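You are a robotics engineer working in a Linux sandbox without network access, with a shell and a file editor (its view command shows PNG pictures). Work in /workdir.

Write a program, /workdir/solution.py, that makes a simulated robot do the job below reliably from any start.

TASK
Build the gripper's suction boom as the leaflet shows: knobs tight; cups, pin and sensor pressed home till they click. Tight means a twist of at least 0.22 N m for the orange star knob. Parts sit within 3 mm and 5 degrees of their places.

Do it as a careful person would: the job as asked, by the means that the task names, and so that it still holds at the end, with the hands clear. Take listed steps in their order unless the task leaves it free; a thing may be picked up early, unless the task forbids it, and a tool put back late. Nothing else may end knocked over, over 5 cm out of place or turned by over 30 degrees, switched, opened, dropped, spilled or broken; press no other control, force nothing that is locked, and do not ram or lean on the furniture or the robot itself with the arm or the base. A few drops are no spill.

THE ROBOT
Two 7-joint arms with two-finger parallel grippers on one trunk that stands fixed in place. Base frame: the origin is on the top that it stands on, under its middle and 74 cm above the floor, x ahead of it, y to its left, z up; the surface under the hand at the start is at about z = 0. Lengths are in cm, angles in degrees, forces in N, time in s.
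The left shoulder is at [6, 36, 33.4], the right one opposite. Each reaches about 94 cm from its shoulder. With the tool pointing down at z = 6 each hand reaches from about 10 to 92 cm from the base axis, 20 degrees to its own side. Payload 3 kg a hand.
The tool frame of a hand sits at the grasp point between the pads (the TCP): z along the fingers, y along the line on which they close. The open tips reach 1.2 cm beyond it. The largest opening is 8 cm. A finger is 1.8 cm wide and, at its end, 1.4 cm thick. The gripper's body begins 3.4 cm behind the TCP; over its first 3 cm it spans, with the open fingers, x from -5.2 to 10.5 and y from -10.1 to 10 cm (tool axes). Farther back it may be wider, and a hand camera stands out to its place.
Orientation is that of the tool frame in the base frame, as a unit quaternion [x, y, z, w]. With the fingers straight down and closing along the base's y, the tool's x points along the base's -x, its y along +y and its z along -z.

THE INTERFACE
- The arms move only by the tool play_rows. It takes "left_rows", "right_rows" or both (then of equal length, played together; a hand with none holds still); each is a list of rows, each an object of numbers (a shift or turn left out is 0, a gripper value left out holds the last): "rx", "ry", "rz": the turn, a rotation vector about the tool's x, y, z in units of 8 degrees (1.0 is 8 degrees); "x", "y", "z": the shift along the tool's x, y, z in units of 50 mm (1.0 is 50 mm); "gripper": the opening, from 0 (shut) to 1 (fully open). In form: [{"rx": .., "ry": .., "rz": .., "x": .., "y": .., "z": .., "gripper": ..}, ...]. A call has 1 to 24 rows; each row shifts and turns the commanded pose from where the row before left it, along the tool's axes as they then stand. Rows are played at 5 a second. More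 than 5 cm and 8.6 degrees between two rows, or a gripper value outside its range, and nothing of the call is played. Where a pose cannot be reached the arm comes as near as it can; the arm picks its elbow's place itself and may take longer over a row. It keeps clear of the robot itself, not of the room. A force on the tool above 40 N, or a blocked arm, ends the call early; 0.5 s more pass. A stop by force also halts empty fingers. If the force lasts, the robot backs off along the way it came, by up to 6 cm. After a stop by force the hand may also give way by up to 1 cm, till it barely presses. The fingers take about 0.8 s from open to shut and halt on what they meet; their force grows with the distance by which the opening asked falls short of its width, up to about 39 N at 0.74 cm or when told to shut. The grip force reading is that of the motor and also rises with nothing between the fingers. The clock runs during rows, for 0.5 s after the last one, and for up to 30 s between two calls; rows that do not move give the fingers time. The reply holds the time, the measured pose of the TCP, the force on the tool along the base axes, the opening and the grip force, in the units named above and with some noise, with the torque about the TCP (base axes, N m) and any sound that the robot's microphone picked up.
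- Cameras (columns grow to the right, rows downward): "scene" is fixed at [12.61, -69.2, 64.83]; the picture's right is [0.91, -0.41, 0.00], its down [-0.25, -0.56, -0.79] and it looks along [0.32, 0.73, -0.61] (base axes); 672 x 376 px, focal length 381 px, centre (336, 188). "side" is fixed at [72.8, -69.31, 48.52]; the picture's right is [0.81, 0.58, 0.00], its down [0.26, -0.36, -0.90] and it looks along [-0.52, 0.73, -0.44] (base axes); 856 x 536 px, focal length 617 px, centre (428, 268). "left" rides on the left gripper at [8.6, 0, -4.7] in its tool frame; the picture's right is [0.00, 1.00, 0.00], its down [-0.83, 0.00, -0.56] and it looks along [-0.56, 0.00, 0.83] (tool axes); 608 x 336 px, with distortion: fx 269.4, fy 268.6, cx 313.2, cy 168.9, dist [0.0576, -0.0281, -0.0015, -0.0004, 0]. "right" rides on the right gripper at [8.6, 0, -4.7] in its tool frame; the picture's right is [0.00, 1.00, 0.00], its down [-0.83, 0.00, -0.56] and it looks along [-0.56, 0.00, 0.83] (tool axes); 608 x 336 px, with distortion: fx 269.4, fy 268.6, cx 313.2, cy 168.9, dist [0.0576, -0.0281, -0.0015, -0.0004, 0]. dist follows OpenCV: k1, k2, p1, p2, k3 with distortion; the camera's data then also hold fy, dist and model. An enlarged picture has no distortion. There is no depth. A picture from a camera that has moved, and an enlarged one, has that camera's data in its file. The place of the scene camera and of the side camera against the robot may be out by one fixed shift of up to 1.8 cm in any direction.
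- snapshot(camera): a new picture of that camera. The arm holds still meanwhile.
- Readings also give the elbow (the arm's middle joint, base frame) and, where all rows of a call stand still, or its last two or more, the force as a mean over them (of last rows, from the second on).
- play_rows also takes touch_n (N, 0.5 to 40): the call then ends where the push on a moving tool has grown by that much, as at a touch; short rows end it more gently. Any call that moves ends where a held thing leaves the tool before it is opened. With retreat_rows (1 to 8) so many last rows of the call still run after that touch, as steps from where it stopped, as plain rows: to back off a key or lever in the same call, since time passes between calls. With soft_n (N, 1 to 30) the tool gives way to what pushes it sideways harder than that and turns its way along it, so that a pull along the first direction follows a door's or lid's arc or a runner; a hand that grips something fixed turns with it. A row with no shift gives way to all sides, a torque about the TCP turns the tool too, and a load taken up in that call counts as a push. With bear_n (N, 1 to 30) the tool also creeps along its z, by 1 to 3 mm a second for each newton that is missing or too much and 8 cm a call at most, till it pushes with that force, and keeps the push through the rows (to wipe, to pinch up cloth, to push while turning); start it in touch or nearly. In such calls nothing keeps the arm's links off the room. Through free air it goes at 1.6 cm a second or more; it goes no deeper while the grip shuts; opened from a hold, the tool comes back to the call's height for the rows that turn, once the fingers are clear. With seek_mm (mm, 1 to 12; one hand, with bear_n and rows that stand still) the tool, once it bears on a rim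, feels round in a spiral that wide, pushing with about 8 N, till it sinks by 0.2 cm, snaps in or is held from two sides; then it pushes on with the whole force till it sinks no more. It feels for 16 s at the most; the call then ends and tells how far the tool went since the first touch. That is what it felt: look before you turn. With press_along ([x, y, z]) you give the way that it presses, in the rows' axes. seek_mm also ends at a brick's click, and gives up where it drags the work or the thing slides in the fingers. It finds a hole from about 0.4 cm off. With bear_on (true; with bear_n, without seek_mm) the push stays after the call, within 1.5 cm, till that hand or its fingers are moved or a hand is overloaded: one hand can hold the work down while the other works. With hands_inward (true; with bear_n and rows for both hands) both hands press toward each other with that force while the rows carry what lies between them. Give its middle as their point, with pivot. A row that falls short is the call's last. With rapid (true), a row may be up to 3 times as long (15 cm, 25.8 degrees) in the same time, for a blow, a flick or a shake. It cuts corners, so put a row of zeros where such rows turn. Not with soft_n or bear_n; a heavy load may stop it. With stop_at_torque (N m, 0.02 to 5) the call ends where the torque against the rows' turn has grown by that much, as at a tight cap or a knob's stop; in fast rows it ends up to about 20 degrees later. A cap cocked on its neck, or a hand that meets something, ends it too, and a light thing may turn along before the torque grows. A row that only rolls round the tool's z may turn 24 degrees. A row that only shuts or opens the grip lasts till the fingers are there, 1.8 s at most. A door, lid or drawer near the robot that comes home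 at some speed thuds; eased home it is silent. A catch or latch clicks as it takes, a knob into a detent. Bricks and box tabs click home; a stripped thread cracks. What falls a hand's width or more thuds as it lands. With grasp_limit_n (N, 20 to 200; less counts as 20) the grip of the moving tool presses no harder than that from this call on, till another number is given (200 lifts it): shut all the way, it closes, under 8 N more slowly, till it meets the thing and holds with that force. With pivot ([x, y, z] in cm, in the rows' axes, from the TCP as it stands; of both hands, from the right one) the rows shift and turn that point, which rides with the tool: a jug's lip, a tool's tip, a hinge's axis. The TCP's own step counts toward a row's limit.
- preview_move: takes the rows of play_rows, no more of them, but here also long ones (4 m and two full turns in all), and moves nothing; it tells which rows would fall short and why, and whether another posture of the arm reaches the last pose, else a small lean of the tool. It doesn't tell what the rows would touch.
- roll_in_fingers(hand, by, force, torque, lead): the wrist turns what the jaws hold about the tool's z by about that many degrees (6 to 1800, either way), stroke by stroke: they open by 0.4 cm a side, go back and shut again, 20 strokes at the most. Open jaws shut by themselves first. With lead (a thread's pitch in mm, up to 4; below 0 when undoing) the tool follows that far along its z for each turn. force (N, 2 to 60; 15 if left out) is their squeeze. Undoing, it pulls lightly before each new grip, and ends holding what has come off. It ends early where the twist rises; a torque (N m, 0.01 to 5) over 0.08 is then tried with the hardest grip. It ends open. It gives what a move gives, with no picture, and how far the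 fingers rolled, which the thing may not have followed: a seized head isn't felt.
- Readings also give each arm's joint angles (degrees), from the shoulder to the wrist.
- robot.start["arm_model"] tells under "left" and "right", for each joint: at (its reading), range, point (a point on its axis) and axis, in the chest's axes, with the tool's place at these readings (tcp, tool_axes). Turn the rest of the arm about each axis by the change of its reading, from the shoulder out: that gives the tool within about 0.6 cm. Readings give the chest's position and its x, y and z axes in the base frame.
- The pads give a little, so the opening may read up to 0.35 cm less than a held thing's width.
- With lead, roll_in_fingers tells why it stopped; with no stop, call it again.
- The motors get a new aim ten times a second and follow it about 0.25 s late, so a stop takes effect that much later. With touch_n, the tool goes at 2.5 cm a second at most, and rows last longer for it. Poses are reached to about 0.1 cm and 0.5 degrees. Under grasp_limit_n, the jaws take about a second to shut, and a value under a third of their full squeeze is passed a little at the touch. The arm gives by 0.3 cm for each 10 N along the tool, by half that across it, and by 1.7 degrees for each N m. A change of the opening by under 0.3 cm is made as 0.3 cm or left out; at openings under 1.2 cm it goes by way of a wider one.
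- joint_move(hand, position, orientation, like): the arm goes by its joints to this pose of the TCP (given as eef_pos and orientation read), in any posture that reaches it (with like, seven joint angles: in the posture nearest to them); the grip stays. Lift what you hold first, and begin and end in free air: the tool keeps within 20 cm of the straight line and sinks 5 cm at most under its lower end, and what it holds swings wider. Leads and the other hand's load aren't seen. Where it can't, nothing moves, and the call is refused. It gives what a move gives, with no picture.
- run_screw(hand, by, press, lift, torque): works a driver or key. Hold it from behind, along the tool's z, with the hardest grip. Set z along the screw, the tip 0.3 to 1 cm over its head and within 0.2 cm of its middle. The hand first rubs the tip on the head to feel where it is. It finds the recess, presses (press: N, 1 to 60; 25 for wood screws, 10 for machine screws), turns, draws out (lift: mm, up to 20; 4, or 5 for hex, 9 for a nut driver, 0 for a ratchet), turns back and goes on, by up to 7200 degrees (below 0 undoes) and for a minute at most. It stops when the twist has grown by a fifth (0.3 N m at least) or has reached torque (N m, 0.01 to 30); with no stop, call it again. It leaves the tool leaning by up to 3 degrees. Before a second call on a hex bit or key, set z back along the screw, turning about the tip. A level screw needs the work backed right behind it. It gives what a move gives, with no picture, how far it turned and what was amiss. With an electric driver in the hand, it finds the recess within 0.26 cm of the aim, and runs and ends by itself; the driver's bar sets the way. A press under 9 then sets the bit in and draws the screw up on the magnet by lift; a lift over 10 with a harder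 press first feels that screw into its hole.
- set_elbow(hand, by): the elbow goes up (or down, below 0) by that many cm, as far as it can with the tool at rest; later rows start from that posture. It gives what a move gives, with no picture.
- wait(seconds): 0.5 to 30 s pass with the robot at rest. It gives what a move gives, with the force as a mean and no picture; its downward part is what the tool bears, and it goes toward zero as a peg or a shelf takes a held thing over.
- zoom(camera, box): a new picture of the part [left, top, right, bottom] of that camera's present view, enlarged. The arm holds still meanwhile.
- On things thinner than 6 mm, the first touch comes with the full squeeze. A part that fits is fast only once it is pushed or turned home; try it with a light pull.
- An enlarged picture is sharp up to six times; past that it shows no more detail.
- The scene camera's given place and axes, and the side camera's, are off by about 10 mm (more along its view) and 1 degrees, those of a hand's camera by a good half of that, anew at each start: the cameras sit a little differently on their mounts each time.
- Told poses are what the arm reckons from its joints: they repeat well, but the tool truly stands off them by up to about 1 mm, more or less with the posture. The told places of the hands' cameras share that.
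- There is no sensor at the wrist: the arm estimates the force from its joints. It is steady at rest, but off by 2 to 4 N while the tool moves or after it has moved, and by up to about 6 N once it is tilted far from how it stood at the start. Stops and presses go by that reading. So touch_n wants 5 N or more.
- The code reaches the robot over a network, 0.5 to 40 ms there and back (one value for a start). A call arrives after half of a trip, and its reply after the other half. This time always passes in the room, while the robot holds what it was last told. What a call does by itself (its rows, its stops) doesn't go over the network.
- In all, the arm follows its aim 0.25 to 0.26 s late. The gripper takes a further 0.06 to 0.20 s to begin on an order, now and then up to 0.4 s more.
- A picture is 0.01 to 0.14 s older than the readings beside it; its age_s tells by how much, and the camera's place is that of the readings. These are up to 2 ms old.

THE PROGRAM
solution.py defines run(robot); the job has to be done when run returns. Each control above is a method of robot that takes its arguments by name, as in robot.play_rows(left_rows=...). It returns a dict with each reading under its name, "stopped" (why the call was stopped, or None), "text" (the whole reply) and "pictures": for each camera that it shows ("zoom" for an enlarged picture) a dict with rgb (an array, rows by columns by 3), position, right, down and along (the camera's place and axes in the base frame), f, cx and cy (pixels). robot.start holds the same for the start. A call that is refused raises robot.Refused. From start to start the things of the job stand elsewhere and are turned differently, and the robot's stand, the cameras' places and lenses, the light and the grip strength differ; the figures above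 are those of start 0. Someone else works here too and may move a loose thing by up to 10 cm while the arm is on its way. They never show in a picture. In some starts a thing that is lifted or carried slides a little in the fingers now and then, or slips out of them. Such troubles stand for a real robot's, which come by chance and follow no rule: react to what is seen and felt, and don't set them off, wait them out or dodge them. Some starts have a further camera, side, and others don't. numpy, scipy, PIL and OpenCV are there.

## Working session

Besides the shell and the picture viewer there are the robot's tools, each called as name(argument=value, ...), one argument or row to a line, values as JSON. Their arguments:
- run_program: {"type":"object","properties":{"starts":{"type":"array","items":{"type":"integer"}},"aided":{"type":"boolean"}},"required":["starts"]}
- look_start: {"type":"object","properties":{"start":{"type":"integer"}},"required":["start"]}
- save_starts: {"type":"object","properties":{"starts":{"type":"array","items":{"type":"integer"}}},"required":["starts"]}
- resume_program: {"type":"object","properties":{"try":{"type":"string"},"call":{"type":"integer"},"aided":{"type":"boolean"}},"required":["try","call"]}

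Start 0 reads:
clock: 0.0
left_eef_pos: [45.28, 26.29, 37.46]
left_orientation: [0.0, 1.0, 0.0, 0.0]
left_wrist_force: [0.0, 0.0, 0.0]
left_torque: [0.0, 0.0, 0.0]
left_opening: 8.01
left_grip_force: 0.0
left_joint angles: [8.3, -27.1, 5.0, 139.5, 2.5, 67.5, 11.8]
left_elbow: [-1.09, 36.3, 65.29]
right_eef_pos: [61.86, -22.97, 35.53]
right_orientation: [0.0, 1.0, 0.0, 0.0]
right_wrist_force: [0.0, 0.0, 0.0]
right_torque: [0.0, 0.0, 0.0]
right_opening: 8.01
right_grip_force: 0.0
right_joint angles: [8.1, 3.5, 5.1, 110.7, -0.3, 65.8, 13.4]
right_elbow: [15.9, -33.8, 64.41]
chest position: [-0.0, 0.01, 33.41]
chest axes: [[1.0, 0.0, 0.0], [0.0, 1.0, 0.0], [0.0, 0.0, 1.0]]
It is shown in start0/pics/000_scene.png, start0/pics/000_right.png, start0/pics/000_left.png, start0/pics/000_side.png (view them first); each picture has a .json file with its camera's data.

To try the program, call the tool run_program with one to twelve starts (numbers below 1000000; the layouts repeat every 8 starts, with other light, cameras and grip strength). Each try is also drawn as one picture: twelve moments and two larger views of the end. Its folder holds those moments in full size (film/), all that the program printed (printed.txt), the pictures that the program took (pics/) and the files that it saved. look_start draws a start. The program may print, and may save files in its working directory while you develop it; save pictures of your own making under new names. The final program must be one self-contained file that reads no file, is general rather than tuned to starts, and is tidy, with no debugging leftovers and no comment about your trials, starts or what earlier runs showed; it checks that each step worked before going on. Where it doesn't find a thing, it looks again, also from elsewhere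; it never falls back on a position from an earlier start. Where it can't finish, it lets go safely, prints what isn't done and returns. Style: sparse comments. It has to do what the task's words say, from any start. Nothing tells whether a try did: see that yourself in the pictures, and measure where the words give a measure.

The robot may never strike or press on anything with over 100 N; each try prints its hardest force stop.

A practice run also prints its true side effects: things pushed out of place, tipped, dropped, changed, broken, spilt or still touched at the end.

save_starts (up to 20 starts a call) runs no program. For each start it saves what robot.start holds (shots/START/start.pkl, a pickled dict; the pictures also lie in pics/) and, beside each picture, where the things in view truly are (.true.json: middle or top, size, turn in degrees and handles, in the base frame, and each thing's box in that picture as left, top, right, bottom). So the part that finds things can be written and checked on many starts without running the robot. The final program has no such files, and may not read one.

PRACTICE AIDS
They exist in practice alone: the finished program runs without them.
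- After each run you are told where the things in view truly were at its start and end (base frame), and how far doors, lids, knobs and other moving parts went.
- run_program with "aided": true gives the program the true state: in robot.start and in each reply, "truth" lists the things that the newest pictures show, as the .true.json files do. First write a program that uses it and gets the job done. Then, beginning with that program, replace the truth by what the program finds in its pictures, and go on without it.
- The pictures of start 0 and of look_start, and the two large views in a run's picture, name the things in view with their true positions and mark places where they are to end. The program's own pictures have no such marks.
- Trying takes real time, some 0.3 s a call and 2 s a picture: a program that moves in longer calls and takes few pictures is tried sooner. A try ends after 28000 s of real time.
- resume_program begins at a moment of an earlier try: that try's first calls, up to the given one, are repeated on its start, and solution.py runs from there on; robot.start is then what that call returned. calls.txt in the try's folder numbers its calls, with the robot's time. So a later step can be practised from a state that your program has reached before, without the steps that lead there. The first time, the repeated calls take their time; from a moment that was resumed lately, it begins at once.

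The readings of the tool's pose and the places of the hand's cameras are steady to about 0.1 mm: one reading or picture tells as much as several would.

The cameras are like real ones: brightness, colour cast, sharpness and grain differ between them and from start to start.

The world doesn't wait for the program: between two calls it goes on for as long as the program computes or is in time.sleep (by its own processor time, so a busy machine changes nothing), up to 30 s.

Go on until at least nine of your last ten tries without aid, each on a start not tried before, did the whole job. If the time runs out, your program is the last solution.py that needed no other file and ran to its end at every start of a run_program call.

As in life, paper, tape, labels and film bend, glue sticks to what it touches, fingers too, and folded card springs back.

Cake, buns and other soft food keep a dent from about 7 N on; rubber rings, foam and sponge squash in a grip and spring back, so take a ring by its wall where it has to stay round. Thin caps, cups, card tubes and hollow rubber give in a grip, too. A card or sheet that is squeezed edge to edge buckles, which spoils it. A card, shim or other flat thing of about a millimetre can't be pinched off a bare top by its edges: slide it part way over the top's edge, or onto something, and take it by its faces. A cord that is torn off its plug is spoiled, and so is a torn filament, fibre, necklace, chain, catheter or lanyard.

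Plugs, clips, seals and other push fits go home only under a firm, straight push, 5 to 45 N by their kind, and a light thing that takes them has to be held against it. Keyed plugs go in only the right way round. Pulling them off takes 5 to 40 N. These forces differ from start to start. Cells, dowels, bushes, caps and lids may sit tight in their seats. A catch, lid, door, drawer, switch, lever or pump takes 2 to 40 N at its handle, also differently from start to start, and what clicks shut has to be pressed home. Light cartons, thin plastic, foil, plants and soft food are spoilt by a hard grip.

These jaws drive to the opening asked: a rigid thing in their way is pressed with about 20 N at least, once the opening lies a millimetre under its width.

```bash
cd /workdir; ls -laR . | head -50; nproc; free -g; python3 -V; pip list 2>/dev/null | head -60
```

```text
.:
total 16
drwxr-xr-x  4 agent agent 4096 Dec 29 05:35 .
drwxr-xr-x 22 root  root  4096 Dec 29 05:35 ..
drwxr-xr-x  2 agent agent 4096 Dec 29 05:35 pics
drwxr-xr-x  3 agent agent 4096 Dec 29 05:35 start0

./pics:
total 8
drwxr-xr-x 2 agent agent 4096 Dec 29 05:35 .
drwxr-xr-x 4 agent agent 4096 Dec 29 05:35 ..

./start0:
total 12
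drwxr-xr-x 3 agent agent 4096 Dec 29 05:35 .
drwxr-xr-x 4 agent agent 4096 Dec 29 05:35 ..
drwxr-xr-x 2 agent agent 4096 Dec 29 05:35 pics

./start0/pics:
total 1760
drwxr-xr-x 2 agent agent   4096 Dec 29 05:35 .
drwxr-xr-x 3 agent agent   4096 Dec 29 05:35 ..
-rw-r--r-- 1 agent agent    269 Jan  1  1970 000_left.json
-rw-r--r-- 1 agent agent 321740 Jan  1  1970 000_left.png
-rw-r--r-- 1 agent agent    272 Jan  1  1970 000_right.json
-rw-r--r-- 1 agent agent 297200 Jan  1  1970 000_right.png
-rw-r--r-- 1 agent agent    195 Jan  1  1970 000_scene.json
-rw-r--r-- 1 agent agent 418242 Jan  1  1970 000_scene.png
-rw-r--r-- 1 agent agent    190 Jan  1  1970 000_side.json
-rw-r--r-- 1 agent agent 729954 Jan  1  1970 000_side.png
2
               total        used        free      shared  buff/cache   available
Mem:               3           0           3           0           0           3
Swap:              0           0           0
Python 3.13.15
```

View /workdir/start0/pics/000_scene.png

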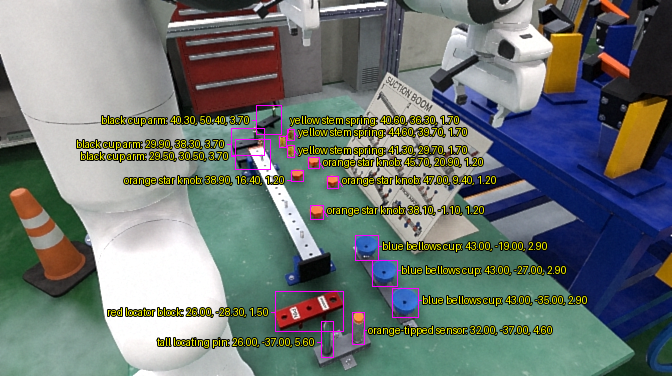

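View /workdir/start0/pics/000_right.png

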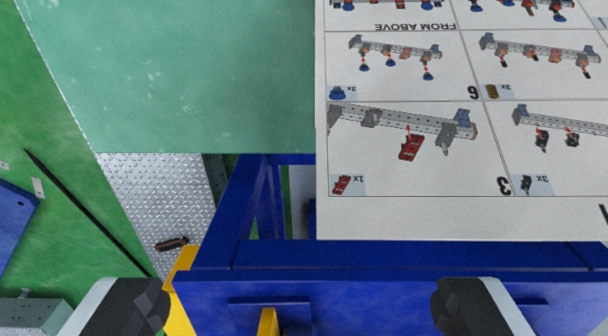

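View /workdir/start0/pics/000_left.png

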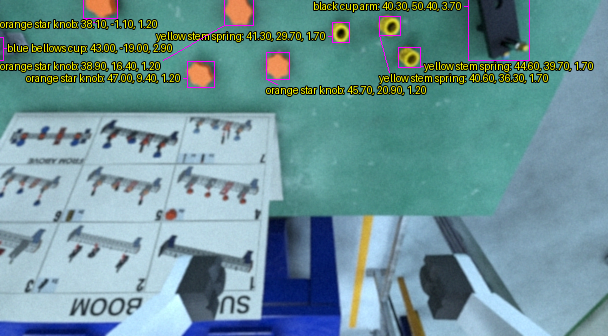

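View /workdir/start0/pics/000_side.png

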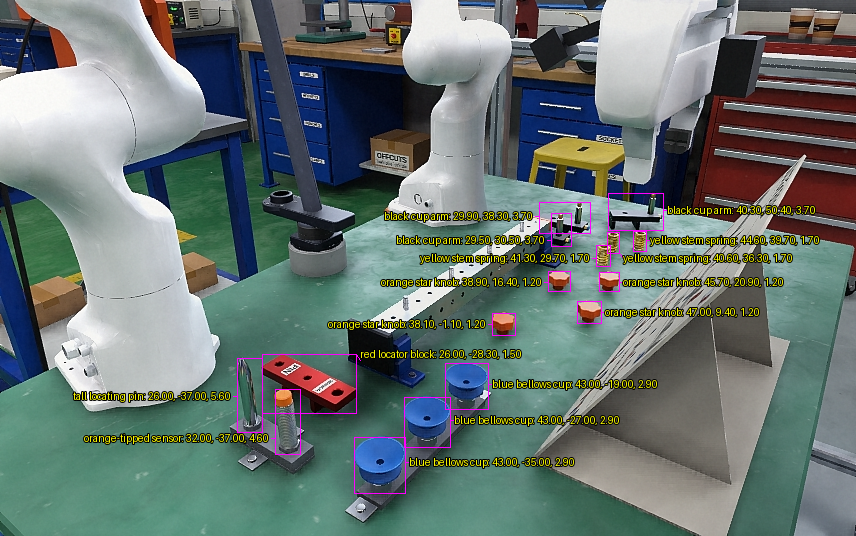

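save_starts(
  starts=[0,1,2,3,4,5,6,7,8,9,10,11,12,13,14,15],
)

```text
shots/0: start.pkl, pics/000_scene.true.json, pics/000_right.true.json, pics/000_left.true.json, pics/000_side.true.json
shots/1: start.pkl, pics/000_scene.true.json, pics/000_right.true.json, pics/000_left.true.json, pics/000_side.true.json
shots/2: start.pkl, pics/000_scene.true.json, pics/000_right.true.json, pics/000_left.true.json, pics/000_side.true.json
shots/3: start.pkl, pics/000_scene.true.json, pics/000_right.true.json, pics/000_left.true.json, pics/000_side.true.json
shots/4: start.pkl, pics/000_scene.true.json, pics/000_right.true.json, pics/000_left.true.json, pics/000_side.true.json
shots/5: start.pkl, pics/000_scene.true.json, pics/000_right.true.json, pics/000_left.true.json, pics/000_side.true.json
shots/6: start.pkl, pics/000_scene.true.json, pics/000_right.true.json, pics/000_left.true.json, pics/000_side.true.json
shots/7: start.pkl, pics/000_scene.true.json, pics/000_right.true.json, pics/000_left.true.json, pics/000_side.true.json
shots/8: start.pkl, pics/000_scene.true.json, pics/000_right.true.json, pics/000_left.true.json, pics/000_side.true.json
shots/9: start.pkl, pics/000_scene.true.json, pics/000_right.true.json, pics/000_left.true.json, pics/000_side.true.json
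shots/10: start.pkl, pics/000_scene.true.json, pics/000_right.true.json, pics/000_left.true.json, pics/000_side.true.json
shots/11: start.pkl, pics/000_scene.true.json, pics/000_right.true.json, pics/000_left.true.json, pics/000_side.true.json
shots/12: start.pkl, pics/000_scene.true.json, pics/000_right.true.json, pics/000_left.true.json, pics/000_side.true.json
shots/13: start.pkl, pics/000_scene.true.json, pics/000_right.true.json, pics/000_left.true.json, pics/000_side.true.json
shots/14: start.pkl, pics/000_scene.true.json, pics/000_right.true.json, pics/000_left.true.json, pics/000_side.true.json
shots/15: start.pkl, pics/000_scene.true.json, pics/000_right.true.json, pics/000_left.true.json, pics/000_side.true.json
```

```bash
cd /workdir; cat start0/pics/*.json; python3 -c "
import numpy, scipy, cv2, PIL; print(numpy.__version__, scipy.__version__, cv2.__version__, PIL.__version__)"; python3 -c "import matplotlib; print(matplotlib.__version__)"; python3 -c "import torch"; which gcc g++ cc
```

```text
{"position": [36.65, 26.26, 42.12], "right": [0.0, 1.0, 0.0002], "down": [0.8266, -0.0001, 0.5627], "along": [0.5627, 0.0001, -0.8266], "f": 269.4, "cx": 313.2, "cy": 168.9, "fy": 268.6, "dist": [0.0576, -0.0281, -0.0015, -0.0004, 0], "model": "radial", "age_s": 0.026}{"position": [53.29, -22.9, 40.18], "right": [0.0006, 1.0, 0.0002], "down": [0.8267, -0.0006, 0.5627], "along": [0.5627, -0.0002, -0.8267], "f": 269.4, "cx": 313.2, "cy": 168.9, "fy": 268.6, "dist": [0.0576, -0.0281, -0.0015, -0.0004, 0], "model": "radial", "age_s": 0.04}{"position": [12.61, -69.2, 64.83], "right": [0.9137, -0.4064, 0.0], "down": [-0.2469, -0.5551, -0.7943], "along": [0.3228, 0.7257, -0.6076], "f": 380.9, "cx": 336.0, "cy": 188.0, "age_s": 0.076}{"position": [72.8, -69.31, 48.52], "right":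 [0.8145, 0.5802, 0.0], "down": [0.2553, -0.3584, -0.898], "along": [-0.521, 0.7314, -0.44], "f": 616.6, "cx": 428.0, "cy": 268.0, "age_s": 0.044}2.3.5 1.16.1 4.12.0 12.3.0Traceback (most recent call last):
  File "<string>", line 1, in <module>
    import matplotlib; print(matplotlib.__version__)
    ^^^^^^^^^^^^^^^^^
ModuleNotFoundError: No module named 'matplotlib'
Traceback (most recent call last):
  File "<string>", line 1, in <module>
    import torch
ModuleNotFoundError: No module named 'torch'
which: no gcc in (/usr/local/sbin:/usr/local/bin:/usr/sbin:/usr/bin:/sbin:/bin)
which: no g++ in (/usr/local/sbin:/usr/local/bin:/usr/sbin:/usr/bin:/sbin:/bin)
which: no cc in (/usr/local/sbin:/usr/local/bin:/usr/sbin:/usr/bin:/sbin:/bin)
```

```bash
cd /workdir; ls shots/0 shots/0/pics; cat shots/0/pics/000_side.true.json; echo; python3 -c "
import pickle
d=pickle.load(open('shots/0/start.pkl','rb'))
for k,v in d.items():
    if k=='pictures':
        for c,p in v.items(): print(c,{a:(b if a!='rgb' else b.shape) for a,b in p.items()})
    else: print(k,':',v)
"
```

```text
shots/0:
pics
start.pkl

shots/0/pics:
000_left.json
000_left.png
000_left.true.json
000_right.json
000_right.png
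000_right.true.json
000_scene.json
000_scene.png
000_scene.true.json
000_side.json
000_side.png
000_side.true.json
{"time_s": 0.0, "things": [{"name": "black cup arm", "centre": [29.5, 30.5, 3.7], "size": [3.6, 10.2, 7.3], "yaw": -88.0, "tilt": 0, "foot_top_z": [0.0, 7.3], "box": [551, 213, 571, 246]}, {"name": "yellow stem spring", "centre": [41.3, 29.7, 1.7], "size": [2.0, 2.0, 3.3], "yaw": -90.0, "tilt": 0, "foot_top_z": [0.0, 3.3], "box": [596, 245, 610, 266]}, {"name": "black cup arm", "centre": [29.9, 38.3, 3.7], "size": [3.6, 10.2, 7.3], "yaw": -87.0, "tilt": 0, "foot_top_z": [0.0, 7.3], "box": [539, 202, 590, 233]}, {"name": "yellow stem spring", "centre": [40.6, 36.3, 1.7], "size": [2.0, 2.0, 3.3], "yaw": -73.0, "tilt": 0, "foot_top_z": [0.0, 3.3], "box": [607, 232, 619, 253]}, {"name": "black cup arm", "centre": [40.3, 50.4, 3.7], "size": [3.6, 10.2, 7.3], "yaw": -60.0, "tilt": 0, "foot_top_z": [0.0, 7.3], "box": [608, 193, 663, 230]}, {"name": "yellow stem spring", "centre": [44.6, 39.7, 1.7], "size": [2.0, 2.0, 3.3], "yaw": -78.0, "tilt": 0, "foot_top_z": [0.0, 3.3], "box": [633, 231, 646, 251]}, {"name": "red locator block", "centre": [26.0, -28.3, 1.5], "size": [3.6, 12.8, 3.0], "yaw": -91.0, "tilt": 0, "foot_top_z": [0.0, 3.0], "box": [262, 354, 356, 413]}, {"name": "blue bellows cup", "centre": [43.0, -19.0, 2.9], "size": [5.0, 5.0, 4.1], "yaw": -90.0, "tilt": 0, "foot_top_z": [0.8, 4.9], "box": [445, 363, 488, 409]}, {"name": "blue bellows cup", "centre": [43.0, -27.0, 2.9], "size": [5.0, 5.0, 4.1], "yaw": -90.0, "tilt": 0, "foot_top_z": [0.8, 4.9], "box": [404, 397, 450, 447]}, {"name": "blue bellows cup", "centre": [43.0, -35.0, 2.9], "size": [5.0, 5.0, 4.1], "yaw": -90.0, "tilt": 0, "foot_top_z": [0.8, 4.9], "box": [354, 437, 405, 493]}, {"name": "tall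 locating pin", "centre": [26.0, -37.0, 5.6], "size": [2.0, 2.0, 10.1], "yaw": -90.0, "tilt": 0, "foot_top_z": [0.5, 10.6], "box": [237, 358, 262, 432]}, {"name": "orange-tipped sensor", "centre": [32.0, -37.0, 4.6], "size": [2.3, 2.3, 8.1], "yaw": -90.0, "tilt": 0, "foot_top_z": [0.5, 8.6], "box": [275, 389, 300, 454]}, {"name": "orange star knob", "centre": [45.7, 20.9, 1.2], "size": [3.4, 3.1, 2.4], "yaw": -68.0, "tilt": 0, "foot_top_z": [0.0, 2.4], "box": [599, 272, 619, 291]}, {"name": "orange star knob", "centre": [38.1, -1.1, 1.2], "size": [3.4, 3.1, 2.4], "yaw": -70.0, "tilt": 0, "foot_top_z": [0.0, 2.4], "box": [492, 313, 515, 335]}, {"name": "orange star knob", "centre": [38.9, 16.4, 1.2], "size": [3.4, 3.1, 2.4], "yaw": -90.0, "tilt": 0, "foot_top_z": [0.0, 2.4], "box": [548, 271, 570, 291]}, {"name": "orange star knob", "centre": [47.0, 9.4, 1.2], "size": [3.4, 3.1, 2.4], "yaw": -112.0, "tilt": 0, "foot_top_z": [0.0, 2.4], "box": [577, 301, 601, 323]}]}
stopped : None
text : clock: 0.0
left_eef_pos: [45.28, 26.29, 37.46]
left_orientation: [0.0, 1.0, 0.0, 0.0]
left_wrist_force: [0.0, 0.0, 0.0]
left_torque: [0.0, 0.0, 0.0]
left_opening: 8.01
left_grip_force: 0.0
left_joint angles: [8.3, -27.1, 5.0, 139.5, 2.5, 67.5, 11.8]
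left_elbow: [-1.09, 36.3, 65.29]
right_eef_pos: [61.86, -22.97, 35.53]
right_orientation: [0.0, 1.0, 0.0, 0.0]
right_wrist_force: [0.0, 0.0, 0.0]
right_torque: [0.0, 0.0, 0.0]
right_opening: 8.01
right_grip_force: 0.0
right_joint angles: [8.1, 3.5, 5.1, 110.7, -0.3, 65.8, 13.4]
right_elbow: [15.9, -33.8, 64.41]
chest position: [-0.0, 0.01, 33.41]
chest axes: [[1.0, 0.0, 0.0], [0.0, 1.0, 0.0], [0.0, 0.0, 1.0]]
clock : 0.0
left_eef_pos : [45.28, 26.29, 37.46]
left_orientation : [0.0, 1.0, 0.0, 0.0]
left_wrist_force : [0.0, 0.0, 0.0]
left_torque : [0.0, 0.0, 0.0]
left_opening : 8.01
left_grip_force : 0.0
left_joint angles : [8.3, -27.1, 5.0, 139.5, 2.5, 67.5, 11.8]
left_elbow : [-1.09, 36.3, 65.29]
right_eef_pos : [61.86, -22.97, 35.53]
right_orientation : [0.0, 1.0, 0.0, 0.0]
right_wrist_force : [0.0, 0.0, 0.0]
right_torque : [0.0, 0.0, 0.0]
right_opening : 8.01
right_grip_force : 0.0
right_joint angles : [8.1, 3.5, 5.1, 110.7, -0.3, 65.8, 13.4]
right_elbow : [15.9, -33.8, 64.41]
chest position : [-0.0, 0.01, 33.41]
chest axes : [[1.0, 0.0, 0.0], [0.0, 1.0, 0.0], [0.0, 0.0, 1.0]]
scene {'position': array([ 12.61, -69.2 ,  64.83]), 'right': array([ 0.9137, -0.4064,  0.    ]), 'down': array([-0.2469, -0.5551, -0.7943]), 'along': array([ 0.3228,  0.7257, -0.6076]), 'f': 380.9, 'cx': 336.0, 'cy': 188.0, 'age_s': 0.076, 'rgb': (376, 672, 3)}
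right {'position': array([ 53.29, -22.9 ,  40.18]), 'right': array([6.e-04, 1.e+00, 2.e-04]), 'down': array([ 8.267e-01, -6.000e-04,  5.627e-01]), 'along': array([ 5.627e-01, -2.000e-04, -8.267e-01]), 'f': 269.4, 'cx': 313.2, 'cy': 168.9, 'fy': 268.6, 'dist': array([ 0.0576, -0.0281, -0.0015, -0.0004,  0.    ]), 'model': 'radial', 'age_s': 0.04, 'rgb': (336, 608, 3)}
left {'position': array([36.65, 26.26, 42.12]), 'right': array([0.e+00, 1.e+00, 2.e-04]), 'down': array([ 8.266e-01, -1.000e-04,  5.627e-01]), 'along': array([ 5.627e-01,  1.000e-04, -8.266e-01]), 'f': 269.4, 'cx': 313.2, 'cy': 168.9, 'fy': 268.6, 'dist': array([ 0.0576, -0.0281, -0.0015, -0.0004,  0.    ]), 'model': 'radial', 'age_s': 0.026, 'rgb': (336, 608, 3)}
side {'position': array([ 72.8 , -69.31,  48.52]), 'right': array([0.8145, 0.5802, 0.    ]), 'down': array([ 0.2553, -0.3584, -0.898 ]), 'along': array([-0.521 ,  0.7314, -0.44  ]), 'f': 616.6, 'cx': 428.0, 'cy': 268.0, 'age_s': 0.044, 'rgb': (536, 856, 3)}
arm_model : {'left': {'at': [8.25, -27.06, 4.98, 139.54, 2.46, 67.45, 11.76], 'range': [[-164.0, 164.0], [-99.0, 99.0], [-164.0, 164.0], [6.0, 174.0], [-164.0, 164.0], [-33.0, 179.0], [-209.0, 119.0]], 'point': [[6.0, 36.0, 0.0], [6.0, 36.0, 0.0], [-8.23, 38.06, 28.14], [-1.09, 36.31, 31.88], [36.66, 28.09, 24.77], [36.66, 28.09, 24.77], [45.27, 26.3, 14.07]], 'axis': [[0.0, 0.0, -1.0], [0.1436, 0.9896, 0.0], [0.4502, -0.0653, -0.8905], [0.2195, 0.9748, 0.0395], [-0.9042, 0.1881, 0.3834], [0.2036, 0.9791, -0.0002], [0.0, 0.0002, 1.0]], 'slides': [False, False, False, False, False, False, False], 'tcp': [45.27, 26.3, 4.07], 'tool_axes': [[-1.0, -0.0003, 0.0], [-0.0003, 1.0, -0.0002], [0.0, -0.0002, -1.0]]}, 'right': {'at': [8.14, 3.5, 5.11, 110.73, -0.33, 65.8, 13.38], 'range': [[-164.0, 164.0],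 [-99.0, 99.0], [-164.0, 164.0], [6.0, 174.0], [-164.0, 164.0], [-33.0, 179.0], [-209.0, 119.0]], 'point': [[6.0, -36.0, 0.0], [6.0, -36.0, 0.0], [7.91, -35.73, 31.54], [15.92, -33.84, 31.04], [53.3, -25.01, 22.82], [53.3, -25.01, 22.82], [61.86, -22.97, 12.11]], 'axis': [[0.0, 0.0, 1.0], [-0.1415, 0.9899, 0.0], [0.0604, 0.0086, 0.9981], [-0.2289, 0.9734, 0.0054], [0.8873, 0.2109, -0.4102], [-0.2312, 0.9729, 0.0002], [-0.0003, 0.0001, -1.0]], 'slides': [False, False, False, False, False, False, False], 'tcp': [61.85, -22.97, 2.11], 'tool_axes': [[-1.0, 0.0003, 0.0003], [0.0003, 1.0, 0.0001], [-0.0003, 0.0001, -1.0]]}}
```

```bash
cd /workdir; mkdir -p tmp; python3 -c "
import pickle, numpy as np, cv2
for nm in ['scene','side']:
  ims=[]
  for s in range(8):
    d=pickle.load(open(f'shots/{s}/start.pkl','rb'))
    im=d['pictures'][nm]['rgb']
    print(s,nm,im.shape,d['pictures'][nm]['position'],d['left_eef_pos'],d['right_eef_pos'])
    ims.append(cv2.resize(im,(672,376) if nm=='scene' else (856,536)))
  if nm=='scene':
    M=np.vstack([np.hstack(ims[i*2:i*2+2]) for i in range(4)])
    cv2.imwrite(f'tmp/{nm}.png',M[:,:,::-1])
  else:
    for j in range(2):
      M=np.vstack([np.hstack(ims[j*4+i*2:j*4+i*2+2]) for i in range(2)])
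      cv2.imwrite(f'tmp/{nm}{j}.png',M[:,:,::-1])
"
```

```text
0 scene (376, 672, 3) [ 12.61 -69.2   64.83] [45.28, 26.29, 37.46] [61.86, -22.97, 35.53]
1 scene (376, 672, 3) [121.84   9.7  153.7 ] [45.22, 49.69, 33.05] [51.39, 6.08, 36.4]
2 scene (376, 672, 3) [ 16.15 -65.95  74.26] [51.94, 20.89, 27.53] [53.84, -16.52, 29.94]
3 scene (376, 672, 3) [91.21 62.36 71.88] [45.38, 49.53, 35.26] [59.53, 2.4, 30.31]
4 scene (376, 672, 3) [104.43  17.11  77.44] [49.41, 26.42, 32.67] [66.26, -20.77, 35.39]
5 scene (376, 672, 3) [ 99.48 -54.35 111.25] [50.12, 11.13, 35.44] [58.68, -36.61, 33.58]
6 scene (376, 672, 3) [105.39 -56.74 103.08] [60.86, 17.8, 33.7] [56.06, -30.62, 28.31]
7 scene (376, 672, 3) [-8.57  1.77 86.23] [49.63, 24.2, 34.51] [54.01, -22.54, 31.01]
0 side (536, 856, 3) [ 72.8  -69.31  48.52] [45.28, 26.29, 37.46] [61.86, -22.97, 35.53]
1 side (536, 856, 3) [ -0.12  -2.78 103.09] [45.22, 49.69, 33.05] [51.39, 6.08, 36.4]
2 side (536, 856, 3) [  24.44 -117.32   44.12] [51.94, 20.89, 27.53] [53.84, -16.52, 29.94]
3 side (536, 856, 3) [  3.48   4.02 105.22] [45.38, 49.53, 35.26] [59.53, 2.4, 30.31]
4 side (536, 856, 3) [  2.04 -69.4   55.85] [49.41, 26.42, 32.67] [66.26, -20.77, 35.39]
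5 side (536, 856, 3) [  5.34 -88.56  50.51] [50.12, 11.13, 35.44] [58.68, -36.61, 33.58]
6 side (536, 856, 3) [ -5.03  -2.88 104.88] [60.86, 17.8, 33.7] [56.06, -30.62, 28.31]
7 side (536, 856, 3) [ 50.77 -77.95  48.35] [49.63, 24.2, 34.51] [54.01, -22.54, 31.01]
```

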